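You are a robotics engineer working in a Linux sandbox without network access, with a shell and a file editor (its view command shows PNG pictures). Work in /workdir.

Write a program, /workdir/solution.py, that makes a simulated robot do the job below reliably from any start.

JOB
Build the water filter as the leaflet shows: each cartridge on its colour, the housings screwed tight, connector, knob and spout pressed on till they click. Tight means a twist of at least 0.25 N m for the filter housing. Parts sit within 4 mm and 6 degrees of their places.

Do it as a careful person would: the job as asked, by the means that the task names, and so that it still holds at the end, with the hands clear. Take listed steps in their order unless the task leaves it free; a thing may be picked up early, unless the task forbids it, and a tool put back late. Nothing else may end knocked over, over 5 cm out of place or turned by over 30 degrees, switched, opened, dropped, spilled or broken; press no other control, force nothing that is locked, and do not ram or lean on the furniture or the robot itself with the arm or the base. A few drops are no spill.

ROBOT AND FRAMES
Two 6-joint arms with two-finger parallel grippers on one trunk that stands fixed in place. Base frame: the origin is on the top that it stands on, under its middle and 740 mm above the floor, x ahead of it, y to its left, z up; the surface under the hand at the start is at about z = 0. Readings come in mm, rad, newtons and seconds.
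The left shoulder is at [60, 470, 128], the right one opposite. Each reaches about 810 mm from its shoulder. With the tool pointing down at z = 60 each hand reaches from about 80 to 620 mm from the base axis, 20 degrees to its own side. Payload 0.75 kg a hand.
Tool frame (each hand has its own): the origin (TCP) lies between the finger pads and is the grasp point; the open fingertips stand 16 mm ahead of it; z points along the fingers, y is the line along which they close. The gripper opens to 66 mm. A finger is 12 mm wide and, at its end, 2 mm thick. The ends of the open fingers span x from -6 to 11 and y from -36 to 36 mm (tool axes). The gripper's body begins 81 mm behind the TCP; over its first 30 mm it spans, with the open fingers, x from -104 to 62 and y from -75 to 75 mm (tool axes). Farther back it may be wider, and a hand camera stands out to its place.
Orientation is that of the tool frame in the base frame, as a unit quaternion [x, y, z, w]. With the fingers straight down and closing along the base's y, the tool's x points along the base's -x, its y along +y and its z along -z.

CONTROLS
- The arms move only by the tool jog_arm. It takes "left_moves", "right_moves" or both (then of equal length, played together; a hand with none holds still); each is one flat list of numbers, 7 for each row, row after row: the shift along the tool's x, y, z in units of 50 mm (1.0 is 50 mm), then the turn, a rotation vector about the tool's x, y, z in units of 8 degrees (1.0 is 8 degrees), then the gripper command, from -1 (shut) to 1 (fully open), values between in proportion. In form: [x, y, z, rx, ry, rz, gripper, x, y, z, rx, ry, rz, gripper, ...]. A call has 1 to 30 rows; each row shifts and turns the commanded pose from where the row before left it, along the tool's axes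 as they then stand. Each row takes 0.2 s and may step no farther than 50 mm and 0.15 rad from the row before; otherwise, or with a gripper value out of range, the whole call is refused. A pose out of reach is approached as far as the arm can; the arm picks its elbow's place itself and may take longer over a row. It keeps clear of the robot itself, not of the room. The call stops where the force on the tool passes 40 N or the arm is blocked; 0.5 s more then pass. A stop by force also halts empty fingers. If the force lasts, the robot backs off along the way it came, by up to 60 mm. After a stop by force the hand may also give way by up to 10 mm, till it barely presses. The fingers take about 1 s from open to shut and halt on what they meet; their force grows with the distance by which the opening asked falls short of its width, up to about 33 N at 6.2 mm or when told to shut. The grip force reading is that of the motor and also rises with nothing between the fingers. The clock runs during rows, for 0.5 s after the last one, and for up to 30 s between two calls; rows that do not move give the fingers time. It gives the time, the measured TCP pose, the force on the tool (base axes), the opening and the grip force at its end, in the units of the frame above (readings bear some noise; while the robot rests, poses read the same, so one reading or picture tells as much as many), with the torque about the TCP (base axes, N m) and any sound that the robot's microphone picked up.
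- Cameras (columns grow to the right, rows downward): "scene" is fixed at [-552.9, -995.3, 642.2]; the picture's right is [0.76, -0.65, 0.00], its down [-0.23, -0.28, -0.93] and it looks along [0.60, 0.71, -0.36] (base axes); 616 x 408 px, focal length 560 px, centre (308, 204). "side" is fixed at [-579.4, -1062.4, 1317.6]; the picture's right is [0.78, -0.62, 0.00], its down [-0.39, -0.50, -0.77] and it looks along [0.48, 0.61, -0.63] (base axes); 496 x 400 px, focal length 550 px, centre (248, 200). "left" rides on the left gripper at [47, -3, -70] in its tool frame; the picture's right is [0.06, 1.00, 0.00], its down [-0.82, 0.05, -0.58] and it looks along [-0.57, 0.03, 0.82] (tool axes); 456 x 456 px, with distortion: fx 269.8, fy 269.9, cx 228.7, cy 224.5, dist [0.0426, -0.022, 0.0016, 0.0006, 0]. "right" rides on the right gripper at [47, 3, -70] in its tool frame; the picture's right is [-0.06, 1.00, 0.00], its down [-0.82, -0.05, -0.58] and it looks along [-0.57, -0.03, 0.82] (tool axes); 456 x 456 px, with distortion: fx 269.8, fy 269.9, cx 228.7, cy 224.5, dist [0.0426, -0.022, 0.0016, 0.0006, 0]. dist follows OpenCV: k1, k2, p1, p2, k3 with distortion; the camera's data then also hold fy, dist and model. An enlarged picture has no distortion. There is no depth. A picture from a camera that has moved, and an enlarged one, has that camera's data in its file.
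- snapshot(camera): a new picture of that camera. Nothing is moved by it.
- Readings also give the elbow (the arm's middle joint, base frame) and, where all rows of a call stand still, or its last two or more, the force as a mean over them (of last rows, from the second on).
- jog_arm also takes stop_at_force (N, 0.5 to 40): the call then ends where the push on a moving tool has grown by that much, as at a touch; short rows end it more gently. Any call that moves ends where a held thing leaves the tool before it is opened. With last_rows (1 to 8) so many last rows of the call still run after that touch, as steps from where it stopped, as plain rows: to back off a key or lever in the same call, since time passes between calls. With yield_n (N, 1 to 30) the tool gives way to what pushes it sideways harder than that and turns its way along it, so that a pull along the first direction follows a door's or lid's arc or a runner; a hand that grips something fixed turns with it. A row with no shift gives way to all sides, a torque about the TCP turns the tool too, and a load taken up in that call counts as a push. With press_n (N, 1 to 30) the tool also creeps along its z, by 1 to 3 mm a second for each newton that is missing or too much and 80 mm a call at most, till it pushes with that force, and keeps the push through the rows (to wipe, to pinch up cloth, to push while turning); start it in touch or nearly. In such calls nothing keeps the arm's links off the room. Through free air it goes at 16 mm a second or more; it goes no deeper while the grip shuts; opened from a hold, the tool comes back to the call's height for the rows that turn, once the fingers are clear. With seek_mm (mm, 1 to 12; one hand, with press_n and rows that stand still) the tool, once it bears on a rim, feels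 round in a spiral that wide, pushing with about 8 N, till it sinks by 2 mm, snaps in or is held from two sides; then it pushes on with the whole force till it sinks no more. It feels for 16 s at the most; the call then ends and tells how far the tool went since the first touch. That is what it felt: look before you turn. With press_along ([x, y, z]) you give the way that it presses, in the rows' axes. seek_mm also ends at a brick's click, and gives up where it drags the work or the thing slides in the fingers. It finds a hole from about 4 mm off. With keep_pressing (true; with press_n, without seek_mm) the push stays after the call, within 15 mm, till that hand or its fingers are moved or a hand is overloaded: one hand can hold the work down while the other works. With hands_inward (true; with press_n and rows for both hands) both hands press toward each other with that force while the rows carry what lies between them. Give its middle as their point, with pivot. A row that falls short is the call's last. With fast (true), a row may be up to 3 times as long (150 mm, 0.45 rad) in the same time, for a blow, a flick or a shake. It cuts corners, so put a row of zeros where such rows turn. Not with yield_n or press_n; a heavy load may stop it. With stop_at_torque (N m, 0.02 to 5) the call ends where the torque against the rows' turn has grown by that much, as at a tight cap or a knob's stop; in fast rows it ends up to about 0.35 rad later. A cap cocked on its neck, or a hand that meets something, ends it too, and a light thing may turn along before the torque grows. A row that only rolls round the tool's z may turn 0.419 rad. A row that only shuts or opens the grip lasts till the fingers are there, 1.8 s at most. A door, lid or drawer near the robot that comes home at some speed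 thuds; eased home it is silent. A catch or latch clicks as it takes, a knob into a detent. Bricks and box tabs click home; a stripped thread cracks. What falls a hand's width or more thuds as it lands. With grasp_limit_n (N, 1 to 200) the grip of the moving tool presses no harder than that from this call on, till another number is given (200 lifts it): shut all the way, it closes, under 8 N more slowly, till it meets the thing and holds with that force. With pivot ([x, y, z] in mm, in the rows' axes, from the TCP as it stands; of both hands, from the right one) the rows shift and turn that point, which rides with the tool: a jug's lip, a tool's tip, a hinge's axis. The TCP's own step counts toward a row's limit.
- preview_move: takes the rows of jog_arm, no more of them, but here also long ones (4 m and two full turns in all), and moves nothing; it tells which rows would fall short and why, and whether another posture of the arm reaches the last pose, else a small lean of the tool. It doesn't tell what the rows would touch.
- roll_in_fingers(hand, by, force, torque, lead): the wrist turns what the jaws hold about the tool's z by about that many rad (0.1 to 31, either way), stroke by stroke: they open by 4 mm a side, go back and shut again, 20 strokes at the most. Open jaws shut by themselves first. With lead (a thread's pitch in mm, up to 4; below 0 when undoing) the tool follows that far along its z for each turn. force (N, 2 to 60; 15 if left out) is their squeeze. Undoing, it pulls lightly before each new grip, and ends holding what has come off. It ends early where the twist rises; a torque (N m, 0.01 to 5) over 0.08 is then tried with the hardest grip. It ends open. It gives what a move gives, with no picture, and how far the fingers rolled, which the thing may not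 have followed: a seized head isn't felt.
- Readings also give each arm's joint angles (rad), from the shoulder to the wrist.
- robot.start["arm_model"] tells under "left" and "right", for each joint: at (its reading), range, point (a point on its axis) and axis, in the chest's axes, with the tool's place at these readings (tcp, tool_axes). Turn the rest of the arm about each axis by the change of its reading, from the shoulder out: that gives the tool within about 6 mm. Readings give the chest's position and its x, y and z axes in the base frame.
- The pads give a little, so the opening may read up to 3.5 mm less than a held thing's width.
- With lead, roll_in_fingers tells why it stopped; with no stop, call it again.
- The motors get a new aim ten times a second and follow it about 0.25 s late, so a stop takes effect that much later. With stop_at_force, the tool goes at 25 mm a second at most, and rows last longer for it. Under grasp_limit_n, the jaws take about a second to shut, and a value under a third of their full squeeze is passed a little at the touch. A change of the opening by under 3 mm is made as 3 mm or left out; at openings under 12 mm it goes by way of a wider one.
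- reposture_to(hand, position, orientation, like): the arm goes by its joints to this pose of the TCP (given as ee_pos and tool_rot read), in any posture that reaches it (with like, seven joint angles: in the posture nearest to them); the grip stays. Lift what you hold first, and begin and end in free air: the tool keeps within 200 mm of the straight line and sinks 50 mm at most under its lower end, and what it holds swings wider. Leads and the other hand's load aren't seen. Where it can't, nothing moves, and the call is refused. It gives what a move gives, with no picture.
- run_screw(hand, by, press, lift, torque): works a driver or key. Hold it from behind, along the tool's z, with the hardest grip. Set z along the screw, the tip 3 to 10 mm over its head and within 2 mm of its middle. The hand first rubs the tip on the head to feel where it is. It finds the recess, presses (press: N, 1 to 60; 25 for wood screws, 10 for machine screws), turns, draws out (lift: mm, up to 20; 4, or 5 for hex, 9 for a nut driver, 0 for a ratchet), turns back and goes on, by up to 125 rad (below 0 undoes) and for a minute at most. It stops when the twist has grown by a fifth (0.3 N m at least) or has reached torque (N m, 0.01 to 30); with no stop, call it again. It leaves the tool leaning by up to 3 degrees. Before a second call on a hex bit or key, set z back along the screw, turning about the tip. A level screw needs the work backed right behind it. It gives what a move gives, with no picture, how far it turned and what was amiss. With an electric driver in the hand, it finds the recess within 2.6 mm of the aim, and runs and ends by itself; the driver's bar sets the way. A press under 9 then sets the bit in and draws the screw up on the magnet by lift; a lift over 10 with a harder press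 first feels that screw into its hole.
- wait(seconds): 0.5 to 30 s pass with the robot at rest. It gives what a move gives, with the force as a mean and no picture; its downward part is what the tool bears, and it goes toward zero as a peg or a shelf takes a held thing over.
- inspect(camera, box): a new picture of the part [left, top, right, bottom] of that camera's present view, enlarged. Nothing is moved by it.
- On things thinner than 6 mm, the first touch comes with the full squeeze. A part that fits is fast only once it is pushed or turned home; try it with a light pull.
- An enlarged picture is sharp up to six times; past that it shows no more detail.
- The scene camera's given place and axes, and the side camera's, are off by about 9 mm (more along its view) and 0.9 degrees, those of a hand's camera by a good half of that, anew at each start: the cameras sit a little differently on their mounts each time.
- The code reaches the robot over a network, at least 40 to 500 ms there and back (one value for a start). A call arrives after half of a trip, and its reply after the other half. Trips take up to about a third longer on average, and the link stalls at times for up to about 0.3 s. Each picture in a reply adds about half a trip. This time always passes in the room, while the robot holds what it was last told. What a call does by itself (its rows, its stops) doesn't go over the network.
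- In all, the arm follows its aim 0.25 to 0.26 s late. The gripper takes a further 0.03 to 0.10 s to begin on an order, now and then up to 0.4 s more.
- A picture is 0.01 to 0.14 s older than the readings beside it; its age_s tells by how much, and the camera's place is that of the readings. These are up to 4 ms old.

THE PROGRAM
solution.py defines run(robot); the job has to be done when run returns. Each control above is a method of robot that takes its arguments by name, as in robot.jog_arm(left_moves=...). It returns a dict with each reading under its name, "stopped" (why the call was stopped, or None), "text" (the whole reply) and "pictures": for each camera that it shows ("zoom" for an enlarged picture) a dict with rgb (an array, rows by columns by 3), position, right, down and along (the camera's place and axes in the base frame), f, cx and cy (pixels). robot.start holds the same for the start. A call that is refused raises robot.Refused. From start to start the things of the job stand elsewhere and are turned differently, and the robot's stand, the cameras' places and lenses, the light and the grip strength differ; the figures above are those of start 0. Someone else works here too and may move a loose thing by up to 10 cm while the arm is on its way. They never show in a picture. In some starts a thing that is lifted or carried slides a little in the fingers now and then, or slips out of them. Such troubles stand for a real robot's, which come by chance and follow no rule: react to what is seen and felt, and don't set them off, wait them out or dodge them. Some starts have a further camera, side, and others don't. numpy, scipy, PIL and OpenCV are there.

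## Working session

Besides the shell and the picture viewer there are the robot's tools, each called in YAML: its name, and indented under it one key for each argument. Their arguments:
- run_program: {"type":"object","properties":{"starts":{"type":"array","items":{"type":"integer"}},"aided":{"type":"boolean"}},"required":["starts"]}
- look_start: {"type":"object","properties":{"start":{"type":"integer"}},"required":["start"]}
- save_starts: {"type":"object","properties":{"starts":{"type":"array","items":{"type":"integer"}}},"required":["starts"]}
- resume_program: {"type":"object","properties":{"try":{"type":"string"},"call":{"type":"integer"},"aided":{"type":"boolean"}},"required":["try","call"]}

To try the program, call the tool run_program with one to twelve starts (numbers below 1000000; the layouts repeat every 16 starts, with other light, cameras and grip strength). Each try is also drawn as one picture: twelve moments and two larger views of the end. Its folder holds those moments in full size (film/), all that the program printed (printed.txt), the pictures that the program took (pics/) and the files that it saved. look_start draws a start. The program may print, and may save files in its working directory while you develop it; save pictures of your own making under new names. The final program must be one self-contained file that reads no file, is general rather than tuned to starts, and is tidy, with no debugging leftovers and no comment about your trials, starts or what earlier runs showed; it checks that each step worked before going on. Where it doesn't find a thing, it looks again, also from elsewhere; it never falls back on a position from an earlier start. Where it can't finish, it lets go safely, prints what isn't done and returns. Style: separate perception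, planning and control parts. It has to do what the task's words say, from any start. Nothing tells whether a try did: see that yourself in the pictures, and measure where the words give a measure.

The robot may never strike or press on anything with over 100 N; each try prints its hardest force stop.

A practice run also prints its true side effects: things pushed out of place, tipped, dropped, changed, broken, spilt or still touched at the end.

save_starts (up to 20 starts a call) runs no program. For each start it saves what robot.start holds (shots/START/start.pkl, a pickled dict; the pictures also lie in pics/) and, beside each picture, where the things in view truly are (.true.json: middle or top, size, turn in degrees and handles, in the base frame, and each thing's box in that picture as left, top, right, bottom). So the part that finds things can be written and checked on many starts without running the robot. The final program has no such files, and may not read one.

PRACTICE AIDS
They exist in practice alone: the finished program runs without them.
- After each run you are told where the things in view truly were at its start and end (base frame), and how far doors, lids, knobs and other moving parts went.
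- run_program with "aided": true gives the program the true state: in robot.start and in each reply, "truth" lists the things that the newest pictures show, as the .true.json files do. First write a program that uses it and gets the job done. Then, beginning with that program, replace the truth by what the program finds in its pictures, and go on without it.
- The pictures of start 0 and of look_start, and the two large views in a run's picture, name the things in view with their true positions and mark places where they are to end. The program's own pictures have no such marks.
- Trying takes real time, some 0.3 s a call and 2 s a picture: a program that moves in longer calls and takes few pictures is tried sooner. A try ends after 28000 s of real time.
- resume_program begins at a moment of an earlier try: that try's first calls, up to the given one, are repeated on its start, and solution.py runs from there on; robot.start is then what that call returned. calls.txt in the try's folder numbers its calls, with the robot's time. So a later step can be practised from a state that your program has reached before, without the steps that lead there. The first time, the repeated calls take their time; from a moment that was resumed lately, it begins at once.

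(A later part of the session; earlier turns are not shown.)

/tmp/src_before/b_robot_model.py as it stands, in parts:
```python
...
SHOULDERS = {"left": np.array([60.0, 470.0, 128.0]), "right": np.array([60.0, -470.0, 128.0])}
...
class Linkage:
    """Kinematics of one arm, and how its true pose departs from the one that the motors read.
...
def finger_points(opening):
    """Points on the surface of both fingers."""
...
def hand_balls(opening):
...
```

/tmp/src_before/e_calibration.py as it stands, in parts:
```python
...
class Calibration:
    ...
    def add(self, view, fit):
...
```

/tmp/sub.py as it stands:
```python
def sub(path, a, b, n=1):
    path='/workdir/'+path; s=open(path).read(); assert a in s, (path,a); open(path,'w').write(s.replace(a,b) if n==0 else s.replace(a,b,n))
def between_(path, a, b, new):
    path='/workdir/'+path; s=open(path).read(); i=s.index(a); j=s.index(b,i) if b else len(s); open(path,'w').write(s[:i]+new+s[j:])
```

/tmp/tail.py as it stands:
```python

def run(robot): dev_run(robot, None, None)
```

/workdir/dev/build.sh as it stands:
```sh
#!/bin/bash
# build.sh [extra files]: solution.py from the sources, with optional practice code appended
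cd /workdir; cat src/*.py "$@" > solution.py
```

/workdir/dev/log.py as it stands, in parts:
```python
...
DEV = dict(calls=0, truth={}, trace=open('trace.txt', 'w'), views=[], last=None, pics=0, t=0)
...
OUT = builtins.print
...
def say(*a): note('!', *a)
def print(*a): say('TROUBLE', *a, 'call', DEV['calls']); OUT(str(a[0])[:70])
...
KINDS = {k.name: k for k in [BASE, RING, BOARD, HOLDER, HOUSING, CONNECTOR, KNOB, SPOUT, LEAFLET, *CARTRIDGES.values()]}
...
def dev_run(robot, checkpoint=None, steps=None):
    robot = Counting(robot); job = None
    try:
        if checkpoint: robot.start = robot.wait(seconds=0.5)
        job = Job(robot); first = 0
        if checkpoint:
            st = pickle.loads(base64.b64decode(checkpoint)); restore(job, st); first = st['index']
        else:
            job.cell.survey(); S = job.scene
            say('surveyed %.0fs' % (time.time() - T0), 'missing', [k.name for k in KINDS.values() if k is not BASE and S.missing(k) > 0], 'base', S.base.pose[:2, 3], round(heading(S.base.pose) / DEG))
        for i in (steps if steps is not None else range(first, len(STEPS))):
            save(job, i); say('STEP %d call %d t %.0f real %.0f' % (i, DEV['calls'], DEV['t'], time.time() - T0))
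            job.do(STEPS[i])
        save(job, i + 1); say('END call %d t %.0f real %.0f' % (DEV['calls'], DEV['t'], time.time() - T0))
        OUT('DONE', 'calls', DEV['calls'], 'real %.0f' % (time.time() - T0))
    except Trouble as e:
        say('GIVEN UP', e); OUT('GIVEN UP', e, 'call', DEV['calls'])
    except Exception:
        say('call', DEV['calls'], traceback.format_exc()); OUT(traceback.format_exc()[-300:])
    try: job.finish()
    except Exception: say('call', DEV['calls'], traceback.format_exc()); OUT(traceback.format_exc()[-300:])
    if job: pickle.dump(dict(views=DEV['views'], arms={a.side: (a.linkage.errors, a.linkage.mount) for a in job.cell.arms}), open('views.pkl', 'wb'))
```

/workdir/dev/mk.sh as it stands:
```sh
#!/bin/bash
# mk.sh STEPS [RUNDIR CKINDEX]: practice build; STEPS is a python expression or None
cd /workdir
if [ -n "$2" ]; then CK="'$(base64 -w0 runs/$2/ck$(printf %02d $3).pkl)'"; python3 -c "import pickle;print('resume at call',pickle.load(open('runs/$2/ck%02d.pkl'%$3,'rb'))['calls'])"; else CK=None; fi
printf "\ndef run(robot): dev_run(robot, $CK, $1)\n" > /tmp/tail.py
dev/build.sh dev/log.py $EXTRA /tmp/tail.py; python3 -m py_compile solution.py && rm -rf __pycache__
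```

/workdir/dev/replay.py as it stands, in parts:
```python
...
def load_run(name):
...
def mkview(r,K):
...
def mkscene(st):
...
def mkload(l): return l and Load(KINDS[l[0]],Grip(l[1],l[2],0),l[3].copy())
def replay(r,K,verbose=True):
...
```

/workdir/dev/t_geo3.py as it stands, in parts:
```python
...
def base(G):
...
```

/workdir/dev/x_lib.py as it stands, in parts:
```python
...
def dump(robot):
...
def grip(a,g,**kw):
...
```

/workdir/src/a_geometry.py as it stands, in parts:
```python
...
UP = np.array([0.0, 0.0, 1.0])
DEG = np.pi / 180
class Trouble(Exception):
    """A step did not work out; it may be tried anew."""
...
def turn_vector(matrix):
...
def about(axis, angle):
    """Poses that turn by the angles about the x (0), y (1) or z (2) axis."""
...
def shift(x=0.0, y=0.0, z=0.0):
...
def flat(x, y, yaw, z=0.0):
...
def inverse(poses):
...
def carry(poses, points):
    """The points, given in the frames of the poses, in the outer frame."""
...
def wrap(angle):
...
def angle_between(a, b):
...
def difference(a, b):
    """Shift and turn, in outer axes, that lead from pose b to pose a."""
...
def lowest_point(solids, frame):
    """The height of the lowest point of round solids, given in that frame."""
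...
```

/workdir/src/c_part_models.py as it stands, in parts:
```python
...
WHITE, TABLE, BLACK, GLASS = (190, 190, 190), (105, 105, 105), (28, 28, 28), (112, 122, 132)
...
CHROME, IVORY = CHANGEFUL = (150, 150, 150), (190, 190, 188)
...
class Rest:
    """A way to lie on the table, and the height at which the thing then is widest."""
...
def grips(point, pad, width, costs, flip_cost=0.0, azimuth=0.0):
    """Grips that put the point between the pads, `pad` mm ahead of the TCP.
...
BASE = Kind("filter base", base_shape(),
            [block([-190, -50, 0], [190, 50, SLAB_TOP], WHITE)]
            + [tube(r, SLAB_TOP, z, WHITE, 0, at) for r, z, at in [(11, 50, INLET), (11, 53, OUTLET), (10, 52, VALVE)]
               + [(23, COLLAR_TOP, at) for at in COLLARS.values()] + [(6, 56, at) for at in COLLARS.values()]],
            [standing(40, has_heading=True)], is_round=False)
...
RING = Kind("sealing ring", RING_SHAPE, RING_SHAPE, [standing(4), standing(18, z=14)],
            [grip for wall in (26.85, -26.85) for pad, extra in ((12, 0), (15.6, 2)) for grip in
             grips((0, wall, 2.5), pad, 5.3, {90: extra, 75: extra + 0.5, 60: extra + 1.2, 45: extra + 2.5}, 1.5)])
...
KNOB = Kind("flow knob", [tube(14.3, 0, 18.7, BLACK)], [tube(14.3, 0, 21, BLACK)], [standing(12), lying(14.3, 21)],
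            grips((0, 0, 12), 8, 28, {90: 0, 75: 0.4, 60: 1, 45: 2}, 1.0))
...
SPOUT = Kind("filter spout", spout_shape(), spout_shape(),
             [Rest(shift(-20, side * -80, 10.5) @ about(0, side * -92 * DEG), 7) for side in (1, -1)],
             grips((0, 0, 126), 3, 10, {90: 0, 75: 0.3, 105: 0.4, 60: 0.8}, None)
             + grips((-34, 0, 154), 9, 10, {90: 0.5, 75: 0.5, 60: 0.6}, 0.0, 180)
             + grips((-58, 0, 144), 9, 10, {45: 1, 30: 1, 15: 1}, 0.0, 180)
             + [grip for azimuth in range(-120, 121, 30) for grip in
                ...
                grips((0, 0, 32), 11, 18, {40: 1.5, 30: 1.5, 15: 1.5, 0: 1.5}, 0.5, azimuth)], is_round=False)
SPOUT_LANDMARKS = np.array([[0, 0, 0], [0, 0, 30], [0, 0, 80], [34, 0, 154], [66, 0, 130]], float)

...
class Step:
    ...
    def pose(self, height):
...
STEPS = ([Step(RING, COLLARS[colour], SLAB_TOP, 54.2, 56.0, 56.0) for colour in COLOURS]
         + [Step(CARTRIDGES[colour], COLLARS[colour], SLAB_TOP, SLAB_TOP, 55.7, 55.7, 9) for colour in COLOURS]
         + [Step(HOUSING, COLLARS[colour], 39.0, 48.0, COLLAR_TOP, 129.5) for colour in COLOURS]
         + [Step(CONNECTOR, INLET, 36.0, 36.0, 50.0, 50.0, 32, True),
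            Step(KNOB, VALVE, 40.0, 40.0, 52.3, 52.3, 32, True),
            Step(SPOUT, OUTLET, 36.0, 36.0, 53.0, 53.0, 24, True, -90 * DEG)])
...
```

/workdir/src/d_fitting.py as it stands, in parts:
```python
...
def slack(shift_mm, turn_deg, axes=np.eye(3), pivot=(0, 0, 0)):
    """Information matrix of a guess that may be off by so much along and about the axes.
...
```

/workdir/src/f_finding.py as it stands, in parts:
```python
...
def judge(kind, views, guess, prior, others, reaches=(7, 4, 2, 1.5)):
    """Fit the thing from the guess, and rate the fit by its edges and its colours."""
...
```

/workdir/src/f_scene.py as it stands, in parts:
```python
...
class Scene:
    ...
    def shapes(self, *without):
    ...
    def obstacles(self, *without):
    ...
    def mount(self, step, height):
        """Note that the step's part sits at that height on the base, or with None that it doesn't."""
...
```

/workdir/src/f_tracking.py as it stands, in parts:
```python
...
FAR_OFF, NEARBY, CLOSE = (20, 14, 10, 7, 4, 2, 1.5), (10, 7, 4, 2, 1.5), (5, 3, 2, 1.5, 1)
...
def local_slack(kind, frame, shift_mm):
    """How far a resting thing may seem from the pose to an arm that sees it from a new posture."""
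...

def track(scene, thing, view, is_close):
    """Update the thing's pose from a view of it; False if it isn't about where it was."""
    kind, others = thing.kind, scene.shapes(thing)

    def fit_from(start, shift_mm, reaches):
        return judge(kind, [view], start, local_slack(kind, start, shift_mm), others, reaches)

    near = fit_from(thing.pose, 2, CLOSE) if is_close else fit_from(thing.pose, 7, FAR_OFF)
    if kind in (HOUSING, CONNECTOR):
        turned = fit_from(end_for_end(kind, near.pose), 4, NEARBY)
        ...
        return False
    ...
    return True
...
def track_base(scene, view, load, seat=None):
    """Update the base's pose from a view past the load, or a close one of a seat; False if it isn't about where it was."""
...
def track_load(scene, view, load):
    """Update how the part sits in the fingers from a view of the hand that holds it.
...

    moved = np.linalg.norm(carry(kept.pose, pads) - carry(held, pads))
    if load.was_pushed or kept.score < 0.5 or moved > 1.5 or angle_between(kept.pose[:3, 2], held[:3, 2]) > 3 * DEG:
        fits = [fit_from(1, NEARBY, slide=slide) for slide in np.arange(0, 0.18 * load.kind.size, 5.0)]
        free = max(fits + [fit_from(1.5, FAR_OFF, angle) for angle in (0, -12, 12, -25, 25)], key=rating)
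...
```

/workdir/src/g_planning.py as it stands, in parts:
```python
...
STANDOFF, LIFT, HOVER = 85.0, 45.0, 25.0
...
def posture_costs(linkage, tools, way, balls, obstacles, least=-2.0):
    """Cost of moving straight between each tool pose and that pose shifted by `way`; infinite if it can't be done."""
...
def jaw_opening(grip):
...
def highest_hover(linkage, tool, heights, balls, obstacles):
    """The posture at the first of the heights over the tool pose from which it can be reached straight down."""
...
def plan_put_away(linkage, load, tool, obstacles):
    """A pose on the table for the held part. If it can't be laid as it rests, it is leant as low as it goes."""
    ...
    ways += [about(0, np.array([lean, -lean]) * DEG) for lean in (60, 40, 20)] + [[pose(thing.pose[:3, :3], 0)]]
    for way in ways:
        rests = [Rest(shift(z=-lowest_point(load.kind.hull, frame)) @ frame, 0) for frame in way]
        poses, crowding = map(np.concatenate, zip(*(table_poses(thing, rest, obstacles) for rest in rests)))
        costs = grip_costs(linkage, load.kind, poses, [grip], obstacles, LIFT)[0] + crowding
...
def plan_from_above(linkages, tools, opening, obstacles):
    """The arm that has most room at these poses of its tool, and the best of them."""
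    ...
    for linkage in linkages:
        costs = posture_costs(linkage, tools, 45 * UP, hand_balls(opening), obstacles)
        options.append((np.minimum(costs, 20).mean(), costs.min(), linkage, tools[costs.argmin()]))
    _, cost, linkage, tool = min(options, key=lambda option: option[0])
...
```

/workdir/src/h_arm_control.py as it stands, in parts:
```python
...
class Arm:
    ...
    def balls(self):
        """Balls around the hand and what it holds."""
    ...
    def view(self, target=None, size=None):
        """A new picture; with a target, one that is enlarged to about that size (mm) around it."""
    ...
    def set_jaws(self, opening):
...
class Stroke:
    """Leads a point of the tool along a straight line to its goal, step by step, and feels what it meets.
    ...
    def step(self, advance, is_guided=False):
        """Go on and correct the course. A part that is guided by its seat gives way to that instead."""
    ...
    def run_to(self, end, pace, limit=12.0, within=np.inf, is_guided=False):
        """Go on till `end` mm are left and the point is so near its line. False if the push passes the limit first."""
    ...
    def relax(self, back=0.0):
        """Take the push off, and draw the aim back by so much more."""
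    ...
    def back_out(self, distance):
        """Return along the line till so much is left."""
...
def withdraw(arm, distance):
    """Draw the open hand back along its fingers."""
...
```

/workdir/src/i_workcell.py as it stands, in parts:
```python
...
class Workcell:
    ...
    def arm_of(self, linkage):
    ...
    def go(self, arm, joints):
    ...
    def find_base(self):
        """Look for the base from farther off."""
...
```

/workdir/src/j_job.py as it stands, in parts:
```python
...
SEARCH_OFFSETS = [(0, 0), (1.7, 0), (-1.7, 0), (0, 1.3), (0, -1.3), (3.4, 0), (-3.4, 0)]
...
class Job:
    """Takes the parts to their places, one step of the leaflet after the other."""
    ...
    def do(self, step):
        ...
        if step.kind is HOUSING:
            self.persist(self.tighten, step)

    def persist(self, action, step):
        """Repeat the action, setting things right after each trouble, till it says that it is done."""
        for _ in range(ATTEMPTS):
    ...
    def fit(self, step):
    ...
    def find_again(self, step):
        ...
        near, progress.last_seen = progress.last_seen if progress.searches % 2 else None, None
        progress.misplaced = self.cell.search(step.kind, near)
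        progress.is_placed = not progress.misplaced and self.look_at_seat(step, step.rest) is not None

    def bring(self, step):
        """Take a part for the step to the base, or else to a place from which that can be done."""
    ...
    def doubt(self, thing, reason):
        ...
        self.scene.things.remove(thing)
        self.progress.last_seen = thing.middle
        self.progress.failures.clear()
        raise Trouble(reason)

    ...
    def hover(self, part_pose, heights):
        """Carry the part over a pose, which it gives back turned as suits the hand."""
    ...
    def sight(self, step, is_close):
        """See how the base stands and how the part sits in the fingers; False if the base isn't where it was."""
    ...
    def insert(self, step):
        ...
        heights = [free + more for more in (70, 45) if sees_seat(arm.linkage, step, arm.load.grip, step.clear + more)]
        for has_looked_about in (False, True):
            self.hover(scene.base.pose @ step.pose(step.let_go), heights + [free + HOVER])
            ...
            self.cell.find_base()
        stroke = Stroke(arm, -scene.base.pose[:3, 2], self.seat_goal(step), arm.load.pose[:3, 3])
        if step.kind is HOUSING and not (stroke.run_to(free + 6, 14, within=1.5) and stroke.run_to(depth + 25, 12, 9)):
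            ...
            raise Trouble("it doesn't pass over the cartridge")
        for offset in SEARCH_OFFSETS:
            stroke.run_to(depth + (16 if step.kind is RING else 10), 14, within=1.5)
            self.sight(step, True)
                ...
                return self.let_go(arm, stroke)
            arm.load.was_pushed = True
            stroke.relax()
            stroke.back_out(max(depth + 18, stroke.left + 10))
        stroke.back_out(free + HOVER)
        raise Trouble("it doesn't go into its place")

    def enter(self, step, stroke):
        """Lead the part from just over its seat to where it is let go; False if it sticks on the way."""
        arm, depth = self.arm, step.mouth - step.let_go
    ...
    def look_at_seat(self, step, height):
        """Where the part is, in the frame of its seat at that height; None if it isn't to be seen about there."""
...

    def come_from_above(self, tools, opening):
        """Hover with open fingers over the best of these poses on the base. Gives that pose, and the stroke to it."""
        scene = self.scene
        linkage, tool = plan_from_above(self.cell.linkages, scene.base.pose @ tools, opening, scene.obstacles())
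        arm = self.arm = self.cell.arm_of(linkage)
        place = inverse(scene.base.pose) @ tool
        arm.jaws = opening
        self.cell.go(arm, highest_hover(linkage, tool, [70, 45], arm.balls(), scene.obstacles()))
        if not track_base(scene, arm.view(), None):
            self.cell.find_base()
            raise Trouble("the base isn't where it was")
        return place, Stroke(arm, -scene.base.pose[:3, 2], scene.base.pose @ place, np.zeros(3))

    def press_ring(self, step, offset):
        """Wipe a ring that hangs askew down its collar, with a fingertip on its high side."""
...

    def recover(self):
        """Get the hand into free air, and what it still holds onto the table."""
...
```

View /tmp/m.png

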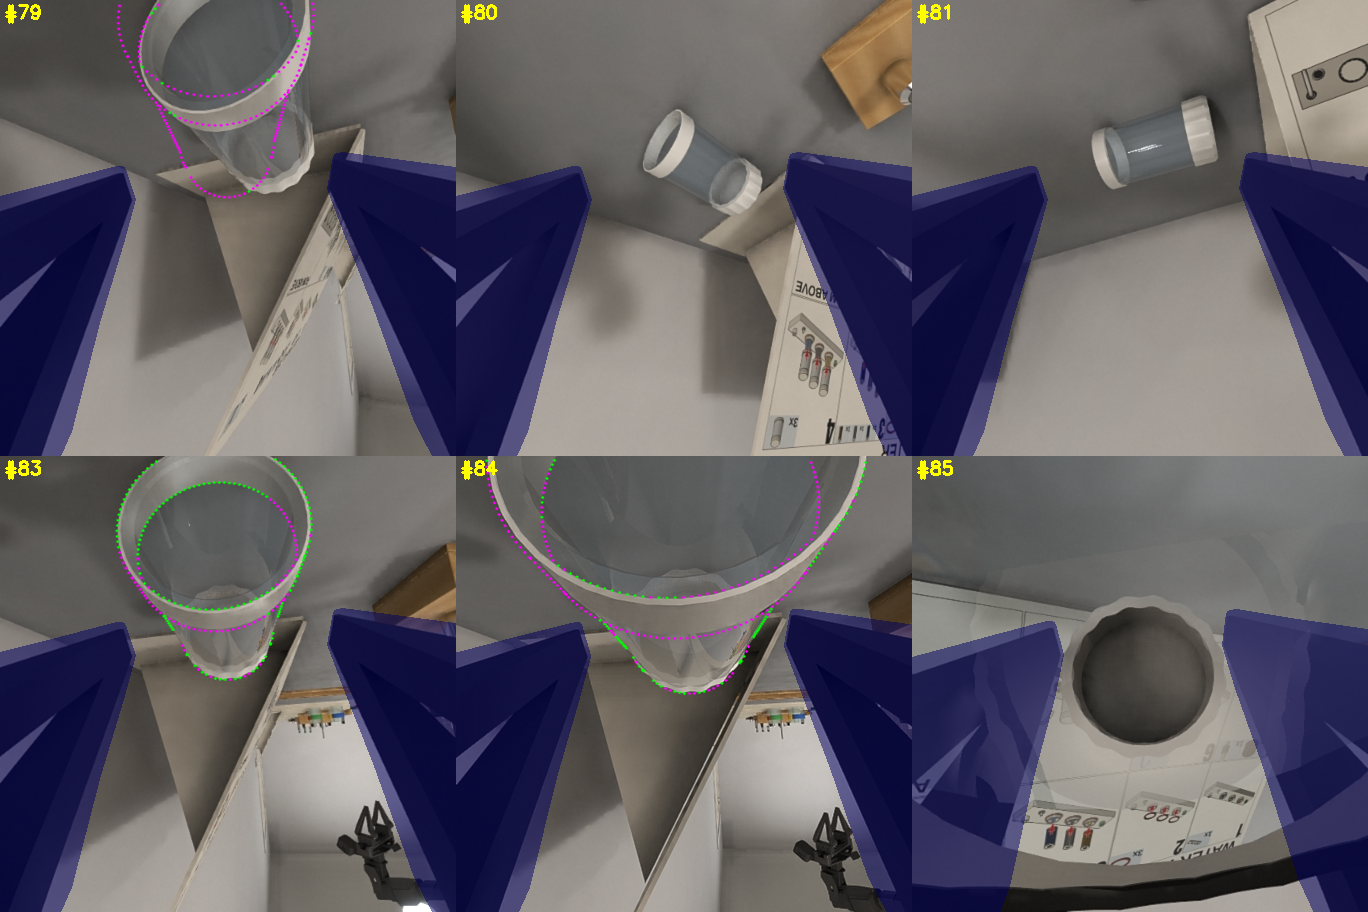

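```bash
cd /workdir; cp -r src /tmp/src_055; python3 - <<'E'
exec(open('/tmp/sub.py').read())
f='src/f_tracking.py'
sub(f,'''def track(scene, thing, view, is_close):
    """Update the thing's pose from a view of it; False if it isn't about where it was."""
    kind, others = thing.kind, scene.shapes(thing)

    def fit_from(start, shift_mm, reaches):
        return judge(kind, [view], start, local_slack(kind, start, shift_mm), others, reaches)

    near = fit_from(thing.pose, 2, CLOSE) if is_close else fit_from(thing.pose, 7, FAR_OFF)
''','''def against_the_light(kind):
    """The kind with white parts that may be darker than the table."""
    return replace(kind, shape=[replace(s, colour=IVORY) if s.colour == WHITE else s for s in kind.shape])


def track(scene, thing, view, is_close):
    """Update the thing's pose from a view of it; False if it isn't about where it was."""
    kind, others = thing.kind, scene.shapes(thing)

    def fit_from(start, shift_mm, reaches, look=kind):
        return judge(look, [view], start, local_slack(kind, start, shift_mm), others, reaches)

    search = (2, CLOSE) if is_close else (7, FAR_OFF)
    near = fit_from(thing.pose, *search)
    if near.score < 0.4:
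        near = max(near, fit_from(thing.pose, *search, against_the_light(kind)), key=lambda fit: fit.score)
''')
sub(f,'''    moved = np.linalg.norm(carry(kept.pose, pads) - carry(held, pads))
    if load.was_pushed or kept.score < 0.5 or moved > 1.5 or angle_between(kept.pose[:3, 2], held[:3, 2]) > 3 * DEG:
''','''    moved, tilted = np.linalg.norm(carry(kept.pose, pads) - carry(held, pads)), angle_between(kept.pose[:3, 2], held[:3, 2])
    # The fluted outline of the knob fits many a wrong tilt better than the right one.
    if load.kind is KNOB:
        best = kept if kept.score > 0.3 else fit_from(1.5, NEARBY, more=slack(50, 0.5))
    elif load.was_pushed or kept.score < 0.5 or moved > 1.5 or tilted > 3 * DEG:
''')
g='src/g_planning.py'
sub(g,'''    for way in ways:
        rests = [Rest(shift(z=-lowest_point(load.kind.hull, frame)) @ frame, 0) for frame in way]
''','''    fingers = carry(grip.tool, finger_points(jaw_opening(grip)))
    for way in ways:
        lows = [min(lowest_point(load.kind.hull, frame), carry(frame, fingers)[:, 2].min() - 1) for frame in way]
        rests = [Rest(shift(z=-low) @ frame, 0) for low, frame in zip(lows, way)]
''')
j='src/j_job.py'
sub(j,'''        progress.misplaced = self.cell.search(step.kind, near)
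        progress.is_placed =''','''        progress.misplaced = self.cell.search(step.kind, near)
        if progress.misplaced and near is not None and np.linalg.norm(progress.misplaced.middle - near) > 20:
            progress.failures.clear()
        progress.is_placed =''')
sub(j,'''        self.progress.last_seen = thing.middle
        self.progress.failures.clear()
''','''        self.progress.last_seen = thing.middle
''')
between_(j,'''        for has_looked_about in (False, True):''','''        stroke = Stroke(arm, -scene.base.pose[:3, 2], self.seat_goal''','''        for is_last in (False, True):
            axis = arm.load.pose[:3, 2]
            self.hover(scene.base.pose @ step.pose(step.let_go), heights + [free + HOVER])
            if not (self.sight(step, False) or is_last):
                self.cell.find_base()
            elif angle_between(axis, arm.load.pose[:3, 2]) < 6 * DEG:
                break
''')
sub(j,'''        for offset in SEARCH_OFFSETS:
''','''        hindrances = 0
        for offset in SEARCH_OFFSETS:
''')
sub(j,'''            arm.load.was_pushed = True
            stroke.relax()
            stroke.back_out(max(depth + 18, stroke.left + 10))
''','''            arm.load.was_pushed = True
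            # What stops the part well short of its seat is in the hand's way, and the base is dragged along by it.
            hindrances += stroke.left > depth + (10 if step.kind is RING else 4)
            stroke.relax()
            if hindrances == 2:
                break
            stroke.back_out(max(depth + 18, stroke.left + 10))
''')
E
grep -n "def plan_put_away" -A16 src/g_planning.py
```

```text
403:def plan_put_away(linkage, load, tool, obstacles):
404-    """A pose on the table for the held part. If it can't be laid as it rests, it is leant as low as it goes."""
405-    thing, grip = Thing(load.kind, tool @ load.pose), replace(load.grip, tool=inverse(load.pose))
406-    ways = [[rest.pose for rest in load.kind.rests if rest.is_on_table]]
407-    ways += [about(0, np.array([lean, -lean]) * DEG) for lean in (60, 40, 20)] + [[pose(thing.pose[:3, :3], 0)]]
408-    fingers = carry(grip.tool, finger_points(jaw_opening(grip)))
409-    for way in ways:
410-        lows = [min(lowest_point(load.kind.hull, frame), carry(frame, fingers)[:, 2].min() - 1) for frame in way]
411-        rests = [Rest(shift(z=-low) @ frame, 0) for low, frame in zip(lows, way)]
412-        poses, crowding = map(np.concatenate, zip(*(table_poses(thing, rest, obstacles) for rest in rests)))
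413-        costs = grip_costs(linkage, load.kind, poses, [grip], obstacles, LIFT)[0] + crowding
414-        if np.isfinite(costs).any():
415-            return poses[costs.argmin()]
416-    raise Trouble(f"there is no room to put the {load.kind.name} down")
417-
418-
419-def plan_from_above(linkages, tools, opening, obstacles):
```

```bash
cd /workdir; python3 - <<'E'
exec(open('/tmp/sub.py').read())
g='src/g_planning.py'
sub(g,'''        lows = [min(lowest_point(load.kind.hull, frame), carry(frame, fingers)[:, 2].min() - 1) for frame in way]
        rests = [Rest(shift(z=-low) @ frame, 0) for low, frame in zip(lows, way)]
''','''        frames = [shift(z=-lowest_point(load.kind.hull, frame)) @ frame for frame in way]
        rests = [Rest(shift(z=np.clip(1 - carry(frame, fingers)[:, 2].min(), 0, 6)) @ frame, 0) for frame in frames]
''')
sub('dev/log.py','''    if job: pickle.dump(dict(views''','''    try:
        robot.snapshot(camera='scene'); T = DEV['truth']; b = [x for x in T if x['name'] == BASE.name][0]
        B = inverse(flat(*b['centre'][:2], b['yaw'] * DEG))
        say('FINAL base', b['centre'], b['yaw'], '; '.join('%s %s y%.0f t%s' % (x['name'].split()[-1], carry(B, x['centre']).round(), wrap((x['yaw'] - b['yaw']) * DEG) / DEG, x['tilt']) for x in T if x['name'] in KINDS and x['name'].split()[-1] in ('spout', 'knob', 'connector', 'housing')))
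    except Exception: say(traceback.format_exc())
    if job: pickle.dump(dict(views''')
E
cd dev; cat > a_tmp.py <<'E'
exec(open('/workdir/dev/replay.py').read().split("if __name__")[0])
R,K=load_run('055_start88')
for n in (91,92,96,97,110,111,172):
    r=R[n]; v=mkview(r,K)
    for name,st,a,b in r['uses']:
        S=mkscene(st); t=S.things[a]; m=t.middle; print(n,b,track(S,t,v,b),t.middle-m)
for run,ns in (('055_start94',(92,93,94)),('055_start72',(106,107)),('055_start78',(91,92,93,94)),('047_start53',(84,)),('047_start54',(93,)),('047_start61',(100,))):
    R,K=load_run(run)
    for n in ns:
        r=R[n]; v=mkview(r,K)
        for name,st,a,b in r['uses']:
            if name=='track_load':
                S=mkscene(st); l=mkload(a); p=l.pose.copy(); ok=track_load(S,v,l); d=difference(l.pose,p); print(run,n,ok,d[:3],d[3:]/DEG)
                if n==ns[-1]:
                    t0=time.time(); print('  put away',plan_put_away(v.linkage,l,v.tool,S.obstacles())[:3,2:].T.ravel(),time.time()-t0)
E
python3 a_tmp.py
```

```text
91 False True [-0.37 -0.92 -0.99]
92 True True [-0.33  0.11  0.64]
96 False True [ 0.02 -1.16 -0.81]
97 True True [-0.91  0.41  0.61]
110 False True [-0.56 -1.14 -1.1 ]
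111 True True [0.08 0.4  0.8 ]
172 False True [ 0.03 -0.12  0.13]
055_start94 92 True [ 0.04 -0.33 -0.  ] [0.04 0.06 0.  ]
055_start94 93 True [0.15 0.09 0.09] [-0.01  0.1  -0.  ]
055_start94 94 True [-0.11 -0.03 -0.06] [-0.   -0.09 -0.  ]
  put away [   0.      0.      1.    350.   -185.      3.78] 0.21365022659301758
055_start72 106 True [-0.28  0.13 -0.15] [-0.02 -0.06 -0.  ]
055_start72 107 True [ 0.04 -0.01  0.02] [ 0.02 -0.03  0.  ]
  put away [   0.      0.      1.    410.   -215.      1.28] 0.21204662322998047
055_start78 91 True [ 0.39 -0.    0.21] [-0.    0.16  0.  ]
055_start78 92 True [ 0.02 -0.05  0.01] [ 0.    0.03 -0.  ]
055_start78 93 True [-0.06  0.04 -0.03] [-0.    0.08 -0.  ]
055_start78 94 True [-0.12  0.1  -0.07] [-0.01 -0.09 -0.  ]
  put away [   0.      0.      1.    350.   -125.      2.62] 0.19048428535461426
047_start53 84 False [0. 0. 0.] [0. 0. 0.]
  put away [  0.   0.   1. 350. -65.   0.] 0.20578479766845703
047_start54 93 True [ 0.    0.03 -0.  ] [ 0.   -0.28 -0.  ]
  put away [  0.   0.   1. 155.  85.   0.] 0.21677875518798828
047_start61 100 True [ 0.55 -0.14  0.27] [0.01 0.32 0.  ]
  put away [   0.    0.    1.  485. -290.    0.] 0.19878578186035156
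```

```bash
cd /workdir; cat > /tmp/x.py <<'E'

def true_yaw(robot):
    robot.snapshot(camera='scene'); T = DEV['truth']
    b = [x for x in T if x['name'] == BASE.name][0]; s = [x for x in T if x['name'] == SPOUT.name][0]
    return 'true base %s %s spout %s %s t%s' % (b['centre'], b['yaw'], s['centre'], s['yaw'], s['tilt'])
def experiment(self, step):
    robot = self.arm.robot
    OUT(true_yaw(robot))
    for yaw in (8, 0, -4, 0):
        o = self.look_at_seat(step, step.rest)
        OUT('seen', None if o is None else (o[:3, 3], turn_vector(o[:3, :3]) / DEG))
        self.scene.mount(step, step.rest)
        tools = step.pose(step.home) @ about(2, yaw * DEG) @ shift(52, 0, 149) @ about(2, np.array([0, np.pi])) @ about(1, np.pi) @ shift(-3, 0, -9)
        place, stroke = self.come_from_above(tools, 40)
        stroke.run_to(33, 12, within=1.5); stroke.run_to(0, 6, 6, within=0.5)
        self.arm.set_jaws(0); OUT('closed', self.arm.opening, stroke.aside, self.arm.force, true_yaw(robot))
        self.arm.set_jaws(40); withdraw(self.arm, 60)
        OUT('asked', yaw, true_yaw(robot))
Job.do = experiment
E
EXTRA=/tmp/x.py dev/mk.sh "[11]" 055_start78 12
```

```text
resume at call 1361
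```

resume_program:
  try: "055_start78"
  call: 1361
  aided: true

```text
start 78: the program ran to its end; ended at 2019 s after 125 calls; force stops 0; side effects: none; picture: runs/056_start78/film.png
truly, at the start (base frame, mm): filter base middle [153.0, -58.0, 29.0], turned 96.0 degrees; sealing ring middle [166.0, 224.0, 17.0], turned -72.0 degrees; sediment cartridge middle [363.0, 104.0, 48.0], turned -2.0 degrees; sealing ring middle [252.0, 252.0, 17.0], turned -72.0 degrees; carbon cartridge middle [474.0, 366.0, 48.0], turned -19.0 degrees; sealing ring middle [337.0, 281.0, 17.0], turned -72.0 degrees; mineral cartridge middle [312.0, 415.0, 48.0], turned 107.0 degrees; filter housing middle [311.0, -256.0, 28.0], turned -76.0 degrees; filter housing middle [430.0, -130.0, 28.0], turned -7.0 degrees; filter housing middle [335.0, -38.0, 28.0], turned 144.0 degrees; hose connector middle [401.0, -398.0, 10.0], turned -110.0 degrees; flow knob middle [387.0, -212.0, 11.0], turned 87.0 degrees; filter spout middle [478.0, -469.0, 85.0], turned -11.0 degrees; ribbed board middle [252.0, 252.0, 7.0], turned -72.0 degrees; filter leaflet middle [609.0, -38.0, 133.0], turned -88.0 degrees; spout holder middle [443.0, -448.0, 13.0], turned -71.0 degrees
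truly, at the end (base frame, mm): filter base middle [151.0, -75.0, 29.0], turned 96.0 degrees; sealing ring middle [144.0, -10.0, 37.0], turned -33.0 degrees; sediment cartridge middle [162.0, -179.0, 82.0], turned -9.0 degrees; sealing ring middle [162.0, -179.0, 37.0], turned -80.0 degrees; carbon cartridge middle [152.0, -95.0, 82.0], turned -101.0 degrees; sealing ring middle [154.0, -95.0, 37.0], turned -23.0 degrees; mineral cartridge middle [144.0, -10.0, 82.0], turned 83.0 degrees; filter housing middle [162.0, -180.0, 90.0], turned -31.0 degrees; filter housing middle [144.0, -10.0, 90.0], turned -135.0 degrees; filter housing middle [153.0, -95.0, 90.0], turned 13.0 degrees; hose connector middle [168.0, -241.0, 62.0], turned -81.0 degrees; flow knob middle [161.0, 62.0, 51.0], turned 95.0 degrees; filter spout middle [147.0, 91.0, 116.0], turned 102.0 degrees; red cross handle middle [265.0, -605.0, 14.0], turned -70.0 degrees; blue cross handle middle [265.0, -705.0, 14.0], turned -30.0 degrees; valve shroud middle [370.0, -600.0, 14.0], turned -90.0 degrees
true base [151.0, -75.0, 29.0] 96.0 spout [145.0, 89.0, 116.0] 99.0 t0
seen (array([ 0.2, -1. , 16.5]), array([0.3, 0.3, 4.7]))
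closed 9.0 [-0.3 -0.  -0. ] [0.2 1.3 0.7] true base [151.0, -75.0, 29.0] 96.0 spout [146.0, 93.0, 115.0] 104.0 t1
asked 8 true base [151.0, -75.0, 29.0] 96.0 spout [145.0, 92.0, 116.0] 104.0 t0
seen None
closed 8.6 [-0.2 -0.2 -0. ] [ 0.6 -1.1  4. ] true base [151.0, -75.0, 29.0] 96.0 spout [148.0, 88.0, 115.0] 96.0 t2
asked 0 true base [151.0, -75.0, 29.0] 96.0 spout [146.0, 87.0, 116.0] 96.0 t0
seen (array([ 0.5, -2.1, -0.5]), array([-0.8,  1.2,  0.3]))
closed 8.6 [-0.   0.3 -0. ] [ 2.  -4.1  4. ] true base [151.0, -75.0, 29.0] 96.0 spout [147.0, 85.0, 115.0] 92.0 t1
asked -4 true base [151.0, -75.0, 29.0] 96.0 spout [146.0, 84.0, 116.0] 92.0 t0
seen None
closed 9.0 [-1.1  0.2  0. ] [-0.6  1.8  2.7] true base [151.0, -75.0, 29.0] 96.0 spout [147.0, 87.0, 115.0] 96.0 t1
asked 0 true base [151.0, -75.0, 29.0] 96.0 spout [147.0, 91.0, 116.0] 102.0 t2
DONE calls 1484 real 1662
```

```bash
cd /workdir; cat > /tmp/x.py <<'E'

def true_yaw(robot):
    robot.snapshot(camera='scene'); T = DEV['truth']
    b = [x for x in T if x['name'] == BASE.name][0]; s = [x for x in T if x['name'] == SPOUT.name][0]
    return 'rel %.0f spout %s t%s' % (s['yaw'] - b['yaw'], s['centre'], s['tilt'])
def experiment(self, step):
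    robot = self.arm.robot
    OUT(true_yaw(robot))
    for yaw in (12, 0, -8, 0, 18, 0, -18, 0, 4, 0):
        self.scene.mount(step, step.rest)
        tools = step.pose(step.home) @ about(2, yaw * DEG) @ shift(52, 0, 149) @ about(2, np.array([0, np.pi])) @ about(1, np.pi) @ shift(-3, 0, -9)
        place, stroke = self.come_from_above(tools, 60)
        stroke.run_to(33, 12, within=1.5); ok = stroke.run_to(0, 6, 6, within=0.5)
        self.arm.set_jaws(12.5); a = ('closed %s %.1f' % (ok, self.arm.opening), stroke.aside, true_yaw(robot))
        self.arm.set_jaws(40); withdraw(self.arm, 60)
        OUT('asked', yaw, *a, '->', true_yaw(robot))
Job.do = experiment
E
EXTRA=/tmp/x.py dev/mk.sh "[11]" 055_start78 12
```

```text
resume at call 1361
```

resume_program:
  try: "055_start78"
  call: 1361
  aided: true

```text
start 78: the program ran to its end; ended at 2142 s after 264 calls; force stops 0; side effects: none; picture: runs/057_start78/film.png
truly, at the start (base frame, mm): filter base middle [153.0, -58.0, 29.0], turned 96.0 degrees; sealing ring middle [166.0, 224.0, 17.0], turned -72.0 degrees; sediment cartridge middle [363.0, 104.0, 48.0], turned -2.0 degrees; sealing ring middle [252.0, 252.0, 17.0], turned -72.0 degrees; carbon cartridge middle [474.0, 366.0, 48.0], turned -19.0 degrees; sealing ring middle [337.0, 281.0, 17.0], turned -72.0 degrees; mineral cartridge middle [312.0, 415.0, 48.0], turned 107.0 degrees; filter housing middle [311.0, -256.0, 28.0], turned -76.0 degrees; filter housing middle [430.0, -130.0, 28.0], turned -7.0 degrees; filter housing middle [335.0, -38.0, 28.0], turned 144.0 degrees; hose connector middle [401.0, -398.0, 10.0], turned -110.0 degrees; flow knob middle [387.0, -212.0, 11.0], turned 87.0 degrees;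 filter spout middle [478.0, -469.0, 85.0], turned -11.0 degrees; ribbed board middle [252.0, 252.0, 7.0], turned -72.0 degrees; filter leaflet middle [609.0, -38.0, 133.0], turned -88.0 degrees; spout holder middle [443.0, -448.0, 13.0], turned -71.0 degrees
truly, at the end (base frame, mm): filter base middle [151.0, -75.0, 29.0], turned 96.0 degrees; sealing ring middle [144.0, -10.0, 37.0], turned -33.0 degrees; sediment cartridge middle [162.0, -179.0, 82.0], turned -9.0 degrees; sealing ring middle [162.0, -179.0, 37.0], turned -80.0 degrees; carbon cartridge middle [152.0, -95.0, 82.0], turned -101.0 degrees; sealing ring middle [154.0, -95.0, 37.0], turned -23.0 degrees; mineral cartridge middle [144.0, -10.0, 82.0], turned 83.0 degrees; filter housing middle [162.0, -180.0, 90.0], turned -30.0 degrees; filter housing middle [144.0, -10.0, 90.0], turned -135.0 degrees; filter housing middle [153.0, -95.0, 90.0], turned 13.0 degrees; hose connector middle [168.0, -241.0, 62.0], turned -81.0 degrees; flow knob middle [161.0, 62.0, 51.0], turned 95.0 degrees; filter spout middle [148.0, 89.0, 116.0], turned 98.0 degrees; red cross handle middle [265.0, -605.0, 14.0], turned -70.0 degrees; blue cross handle middle [265.0, -705.0, 14.0], turned -30.0 degrees; valve shroud middle [370.0, -600.0, 14.0], turned -90.0 degrees
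rel 3 spout [145.0, 89.0, 116.0] t0
asked 12 closed True 12.8 [-0.2 -0.   0. ] rel 15 spout [146.0, 96.0, 116.0] t2 -> rel 15 spout [146.0, 96.0, 116.0] t2
asked 0 closed True 12.2 [ 0.3 -0.2 -0. ] rel 2 spout [148.0, 88.0, 116.0] t2 -> rel 2 spout [148.0, 88.0, 116.0] t2
asked -8 closed True 12.8 [ 0.3  0.7 -0. ] rel -5 spout [148.0, 84.0, 116.0] t2 -> rel -5 spout [148.0, 84.0, 116.0] t2
asked 0 closed True 12.2 [ 0.2 -0.6 -0. ] rel -3 spout [148.0, 86.0, 116.0] t2 -> rel -2 spout [148.0, 86.0, 116.0] t2
asked 18 closed True 12.8 [ 0.1 -0.6 -0. ] rel 14 spout [145.0, 97.0, 116.0] t2 -> rel 15 spout [146.0, 97.0, 116.0] t2
asked 0 closed True 12.5 [-0.1 -0.2 -0. ] rel 3 spout [148.0, 89.0, 116.0] t2 -> rel 2 spout [148.0, 89.0, 116.0] t2
asked -18 closed True 12.5 [ 0.5 -0.1 -0. ] rel -13 spout [148.0, 78.0, 116.0] t2 -> rel -13 spout [148.0, 78.0, 116.0] t2
asked 0 closed True 12.2 [0.2 0.1 0. ] rel -4 spout [148.0, 86.0, 116.0] t2 -> rel -3 spout [148.0, 86.0, 116.0] t2
asked 4 closed True 12.5 [-0.  0.  0.] rel 2 spout [148.0, 89.0, 116.0] t2 -> rel 3 spout [148.0, 89.0, 116.0] t2
asked 0 closed True 12.2 [-1.2 -0.   0. ] rel 2 spout [148.0, 89.0, 116.0] t2 -> rel 2 spout [148.0, 89.0, 116.0] t2
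DONE calls 1623 real 211
```

```bash
cd /workdir; cat > /tmp/x.py <<'E'

def true_yaw(robot):
    robot.snapshot(camera='scene'); T = DEV['truth']
    b = [x for x in T if x['name'] == BASE.name][0]; s = [x for x in T if x['name'] == SPOUT.name][0]
    return '%.0f(t%s)' % (s['yaw'] - b['yaw'], s['tilt'])
def experiment(self, step):
    robot = self.arm.robot
    for gap in (10.5, 9, 7, 0):
      OUT('gap', gap)
      for yaw in (9, 0, -9, 0, 4, 0):
        self.scene.mount(step, step.rest)
        tools = step.pose(step.home) @ about(2, yaw * DEG) @ shift(63, 0, 138) @ about(2, np.array([0, np.pi])) @ about(1, np.pi) @ shift(-3, 0, -9)
        place, stroke = self.come_from_above(tools, 50)
        stroke.run_to(33, 12, within=1.5); ok = stroke.run_to(0, 6, 6, within=0.5)
        self.arm.set_jaws(gap); a = ('w%.1f f%.0f' % (self.arm.opening, DEV['last'][self.arm.side + '_gripper_force']), true_yaw(robot))
        self.arm.set_jaws(40); withdraw(self.arm, 60)
        OUT(' asked', yaw, *a, '->', true_yaw(robot))
Job.do = experiment
E
EXTRA=/tmp/x.py dev/mk.sh "[11]" 055_start78 12
```

```text
resume at call 1361
```

resume_program:
  try: "055_start78"
  call: 1361
  aided: true

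```text
start 78: the program ran to its end; ended at 2608 s after 612 calls; force stops 0; side effects: none; picture: runs/058_start78/film.png
truly, at the start (base frame, mm): filter base middle [153.0, -58.0, 29.0], turned 96.0 degrees; sealing ring middle [166.0, 224.0, 17.0], turned -72.0 degrees; sediment cartridge middle [363.0, 104.0, 48.0], turned -2.0 degrees; sealing ring middle [252.0, 252.0, 17.0], turned -72.0 degrees; carbon cartridge middle [474.0, 366.0, 48.0], turned -19.0 degrees; sealing ring middle [337.0, 281.0, 17.0], turned -72.0 degrees; mineral cartridge middle [312.0, 415.0, 48.0], turned 107.0 degrees; filter housing middle [311.0, -256.0, 28.0], turned -76.0 degrees; filter housing middle [430.0, -130.0, 28.0], turned -7.0 degrees; filter housing middle [335.0, -38.0, 28.0], turned 144.0 degrees; hose connector middle [401.0, -398.0, 10.0], turned -110.0 degrees; flow knob middle [387.0, -212.0, 11.0], turned 87.0 degrees; filter spout middle [478.0, -469.0, 85.0], turned -11.0 degrees; ribbed board middle [252.0, 252.0, 7.0], turned -72.0 degrees; filter leaflet middle [609.0, -38.0, 133.0], turned -88.0 degrees; spout holder middle [443.0, -448.0, 13.0], turned -71.0 degrees
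truly, at the end (base frame, mm): filter base middle [151.0, -75.0, 29.0], turned 96.0 degrees; sealing ring middle [144.0, -10.0, 37.0], turned -33.0 degrees; sediment cartridge middle [162.0, -179.0, 82.0], turned -9.0 degrees; sealing ring middle [162.0, -179.0, 37.0], turned -80.0 degrees; carbon cartridge middle [152.0, -95.0, 82.0], turned -101.0 degrees; sealing ring middle [154.0, -95.0, 37.0], turned -23.0 degrees; mineral cartridge middle [144.0, -10.0, 82.0], turned 83.0 degrees; filter housing middle [162.0, -180.0, 90.0], turned -30.0 degrees; filter housing middle [144.0, -10.0, 90.0], turned -135.0 degrees; filter housing middle [153.0, -95.0, 90.0], turned 13.0 degrees; hose connector middle [168.0, -241.0, 62.0], turned -81.0 degrees; flow knob middle [161.0, 62.0, 51.0], turned 95.0 degrees; filter spout middle [148.0, 89.0, 116.0], turned 98.0 degrees; red cross handle middle [265.0, -605.0, 14.0], turned -70.0 degrees; blue cross handle middle [265.0, -705.0, 14.0], turned -30.0 degrees; blue spoon jar middle [250.0, 805.0, 35.0], turned -90.0 degrees
gap 10.5
 asked 9 w10.6 f0 11(t3) -> 11(t3)
 asked 0 w10.6 f0 0(t2) -> 0(t2)
 asked -9 w10.6 f0 -9(t2) -> -9(t2)
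 asked 0 w10.6 f0 0(t2) -> 0(t2)
 asked 4 w10.6 f0 4(t2) -> 4(t2)
 asked 0 w10.6 f0 2(t2) -> 2(t2)
gap 9
 asked 9 w8.6 f32 9(t2) -> 10(t2)
 asked 0 w8.6 f32 1(t2) -> 0(t2)
 asked -9 w8.6 f33 -8(t2) -> -9(t2)
 asked 0 w8.6 f33 -1(t2) -> -1(t2)
 asked 4 w8.6 f33 3(t2) -> 3(t2)
 asked 0 w8.6 f33 2(t3) -> 2(t2)
gap 7
 asked 9 w9.3 f10 10(t2) -> 10(t2)
 asked 0 w9.0 f19 1(t2) -> 1(t2)
 asked -9 w9.0 f20 -7(t2) -> -7(t2)
 asked 0 w9.3 f10 -1(t2) -> -1(t2)
 asked 4 w9.0 f21 4(t2) -> 4(t2)
 asked 0 w9.0 f20 1(t2) -> 1(t2)
gap 0
 asked 9 w8.6 f33 9(t2) -> 9(t2)
 asked 0 w8.6 f32 0(t2) -> 0(t2)
 asked -9 w8.6 f33 -9(t2) -> -10(t2)
 asked 0 w8.6 f33 -2(t2) -> -1(t2)
 asked 4 w8.6 f33 3(t2) -> 4(t2)
 asked 0 w8.6 f33 2(t2) -> 2(t2)
DONE calls 1971 real 537
```

```bash
cd /workdir; python3 - <<'E'
exec(open('/tmp/sub.py').read())
sub('src/c_part_models.py','''SPOUT_LANDMARKS =''','''# The fingers on both sides of the spout's nozzle.
NOZZLE_GRIPS = grips((63, 0, 138), 9, 10, {90: 0, 65: 0, 40: 0}, None) + grips((-63, 0, 138), 9, 10, {90: 0, 65: 0, 40: 0}, None, 180)
SPOUT_LANDMARKS =''')
sub('src/g_planning.py','''        costs = posture_costs(linkage, tools, 45 * UP, hand_balls(opening), obstacles)
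''','''        costs = posture_costs(linkage, tools, 45 * UP, hand_balls(opening), obstacles) + 6 * (1 + tools[:, 2, 2])
''')
j='src/j_job.py'
between_(j,'''    def come_from_above''','''    def press_ring''','''    def come_from_above(self, tools, opening):
        """Hover with open fingers over the best of these poses on the base. Gives that pose, and the stroke to it."""
        scene = self.scene
        for has_looked_about in (False, True):
            linkage, tool = plan_from_above(self.cell.linkages, scene.base.pose @ tools, opening, scene.obstacles())
            arm = self.arm = self.cell.arm_of(linkage)
            place = inverse(scene.base.pose) @ tool
            arm.jaws = opening
            self.cell.go(arm, highest_hover(linkage, tool, [70, 45], arm.balls(), scene.obstacles()))
            if track_base(scene, arm.view(), None) or has_looked_about:
                return place, Stroke(arm, -scene.base.pose[:3, 2], scene.base.pose @ place, np.zeros(3))
            self.cell.find_base()

''')
sub(j,'''    def recover(self):''','''    def straighten(self, step):
        """Swing the spout, which turns freely in its seat, to its heading by closing the fingers on its nozzle."""
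        _, stroke = self.come_from_above(step.pose(step.home) @ np.array([grip.tool for grip in NOZZLE_GRIPS]), 56)
        if not (stroke.run_to(33, 12, within=1.5) and stroke.run_to(0, 6, 6, within=0.5)):
            raise Trouble("the fingers don't get around it")
        self.arm.set_jaws(0)
        has_nozzle = self.arm.opening > 5
        self.arm.set_jaws(40)
        withdraw(self.arm, 60)
        return has_nozzle

    def recover(self):''')
sub(j,'''            self.persist(self.tighten, step)
''','''            self.persist(self.tighten, step)
        if step.kind is SPOUT:
            self.persist(self.straighten, step)
''')
E
cd dev; cat > a_tmp.py <<'E'
exec(open('/workdir/dev/replay.py').read().split("if __name__")[0])
seen=set()
for d in sorted(glob.glob('../runs/05[45]*')+glob.glob('../runs/047*'))[::-1]:
    s=int(d.split('start')[1])
    if s%16 in seen or not os.path.exists(d+'/ck12.pkl'): continue
    seen.add(s%16)
    st=pickle.load(open(d+'/ck12.pkl','rb')); S=mkscene(st['scene']); L=[]
    for side,a in zip(SHOULDERS,st['arms']):
        k=Linkage(side,a['mount']); k.errors=a['errors']; L.append(k)
    step=STEPS[-1]; tools=S.base.pose@step.pose(step.home)@np.array([g.tool for g in NOZZLE_GRIPS])
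    c=[posture_costs(k,tools,45*UP,hand_balls(56),S.obstacles()) for k in L]
    k,t=plan_from_above(L,tools,56,S.obstacles())
    print(s%16,c[0],c[1],L.index(k),[i for i in range(len(tools)) if np.allclose(tools[i],t)])
print([carry(g.tool,[3,0,9]) for g in NOZZLE_GRIPS],[g.tool[:3,2] for g in NOZZLE_GRIPS])
E
python3 a_tmp.py
```

```text
15 [0.2  0.23 0.3  0.23 0.25 1.05] [inf inf inf inf inf inf] 0 [0]
14 [0.21 0.23 0.27 0.21 0.25 0.29] [ inf  inf 0.42  inf  inf  inf] 0 [0]
12 [0.19 0.2  0.29 0.3  0.82  inf] [inf inf inf inf inf inf] 0 [0]
11 [0.19 0.19 0.29 1.19  inf  inf] [inf inf inf inf inf inf] 0 [0]
10 [ inf  inf  inf  inf  inf 0.62] [0.23 1.39  inf 0.21 0.22 0.28] 1 [3]
9 [1.66  inf  inf  inf 0.23  inf] [0.24 0.23 0.28 0.22 0.34  inf] 1 [3]
2 [ inf  inf  inf  inf 0.29 0.28] [0.25 1.47  inf 0.23 0.23 0.27] 1 [3]
8 [inf inf inf inf inf inf] [0.22 0.26 1.09 0.2  0.22 0.29] 1 [3]
13 [inf inf inf inf inf inf] [0.23 0.27 1.97 0.2  0.22 0.29] 1 [3]
7 [inf inf inf inf inf inf] [0.22 0.27 1.47 0.2  0.22 0.28] 1 [3]
6 [inf inf inf inf inf inf] [0.22 0.27 1.61 0.2  0.23 0.29] 1 [3]
5 [0.2  0.19 0.99  inf  inf  inf] [inf inf inf inf inf inf] 0 [0]
4 [inf inf inf inf inf inf] [0.21 0.25 0.75 0.2  0.23 0.28] 1 [3]
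3 [inf inf inf inf inf inf] [0.22 0.39  inf 0.2  0.22 0.29] 1 [3]
1 [inf inf inf inf inf inf] [0.23 0.27 1.88 0.2  0.22 0.29] 1 [3]
0 [0.19 0.2  0.3  0.24 0.85  inf] [inf inf inf inf inf inf] 0 [0]
[array([ 63.,   0., 138.]), array([ 63.,   0., 138.]), array([ 63.,   0., 138.]), array([ 63.,  -0., 138.]), array([ 63.,  -0., 138.]), array([ 63.,  -0., 138.])] [array([ 0.,  0., -1.]), array([ 0.42,  0.  , -0.91]), array([ 0.77,  0.  , -0.64]), array([-0.,  0., -1.]), array([-0.42,  0.  , -0.91]), array([-0.77,  0.  , -0.64])]
```

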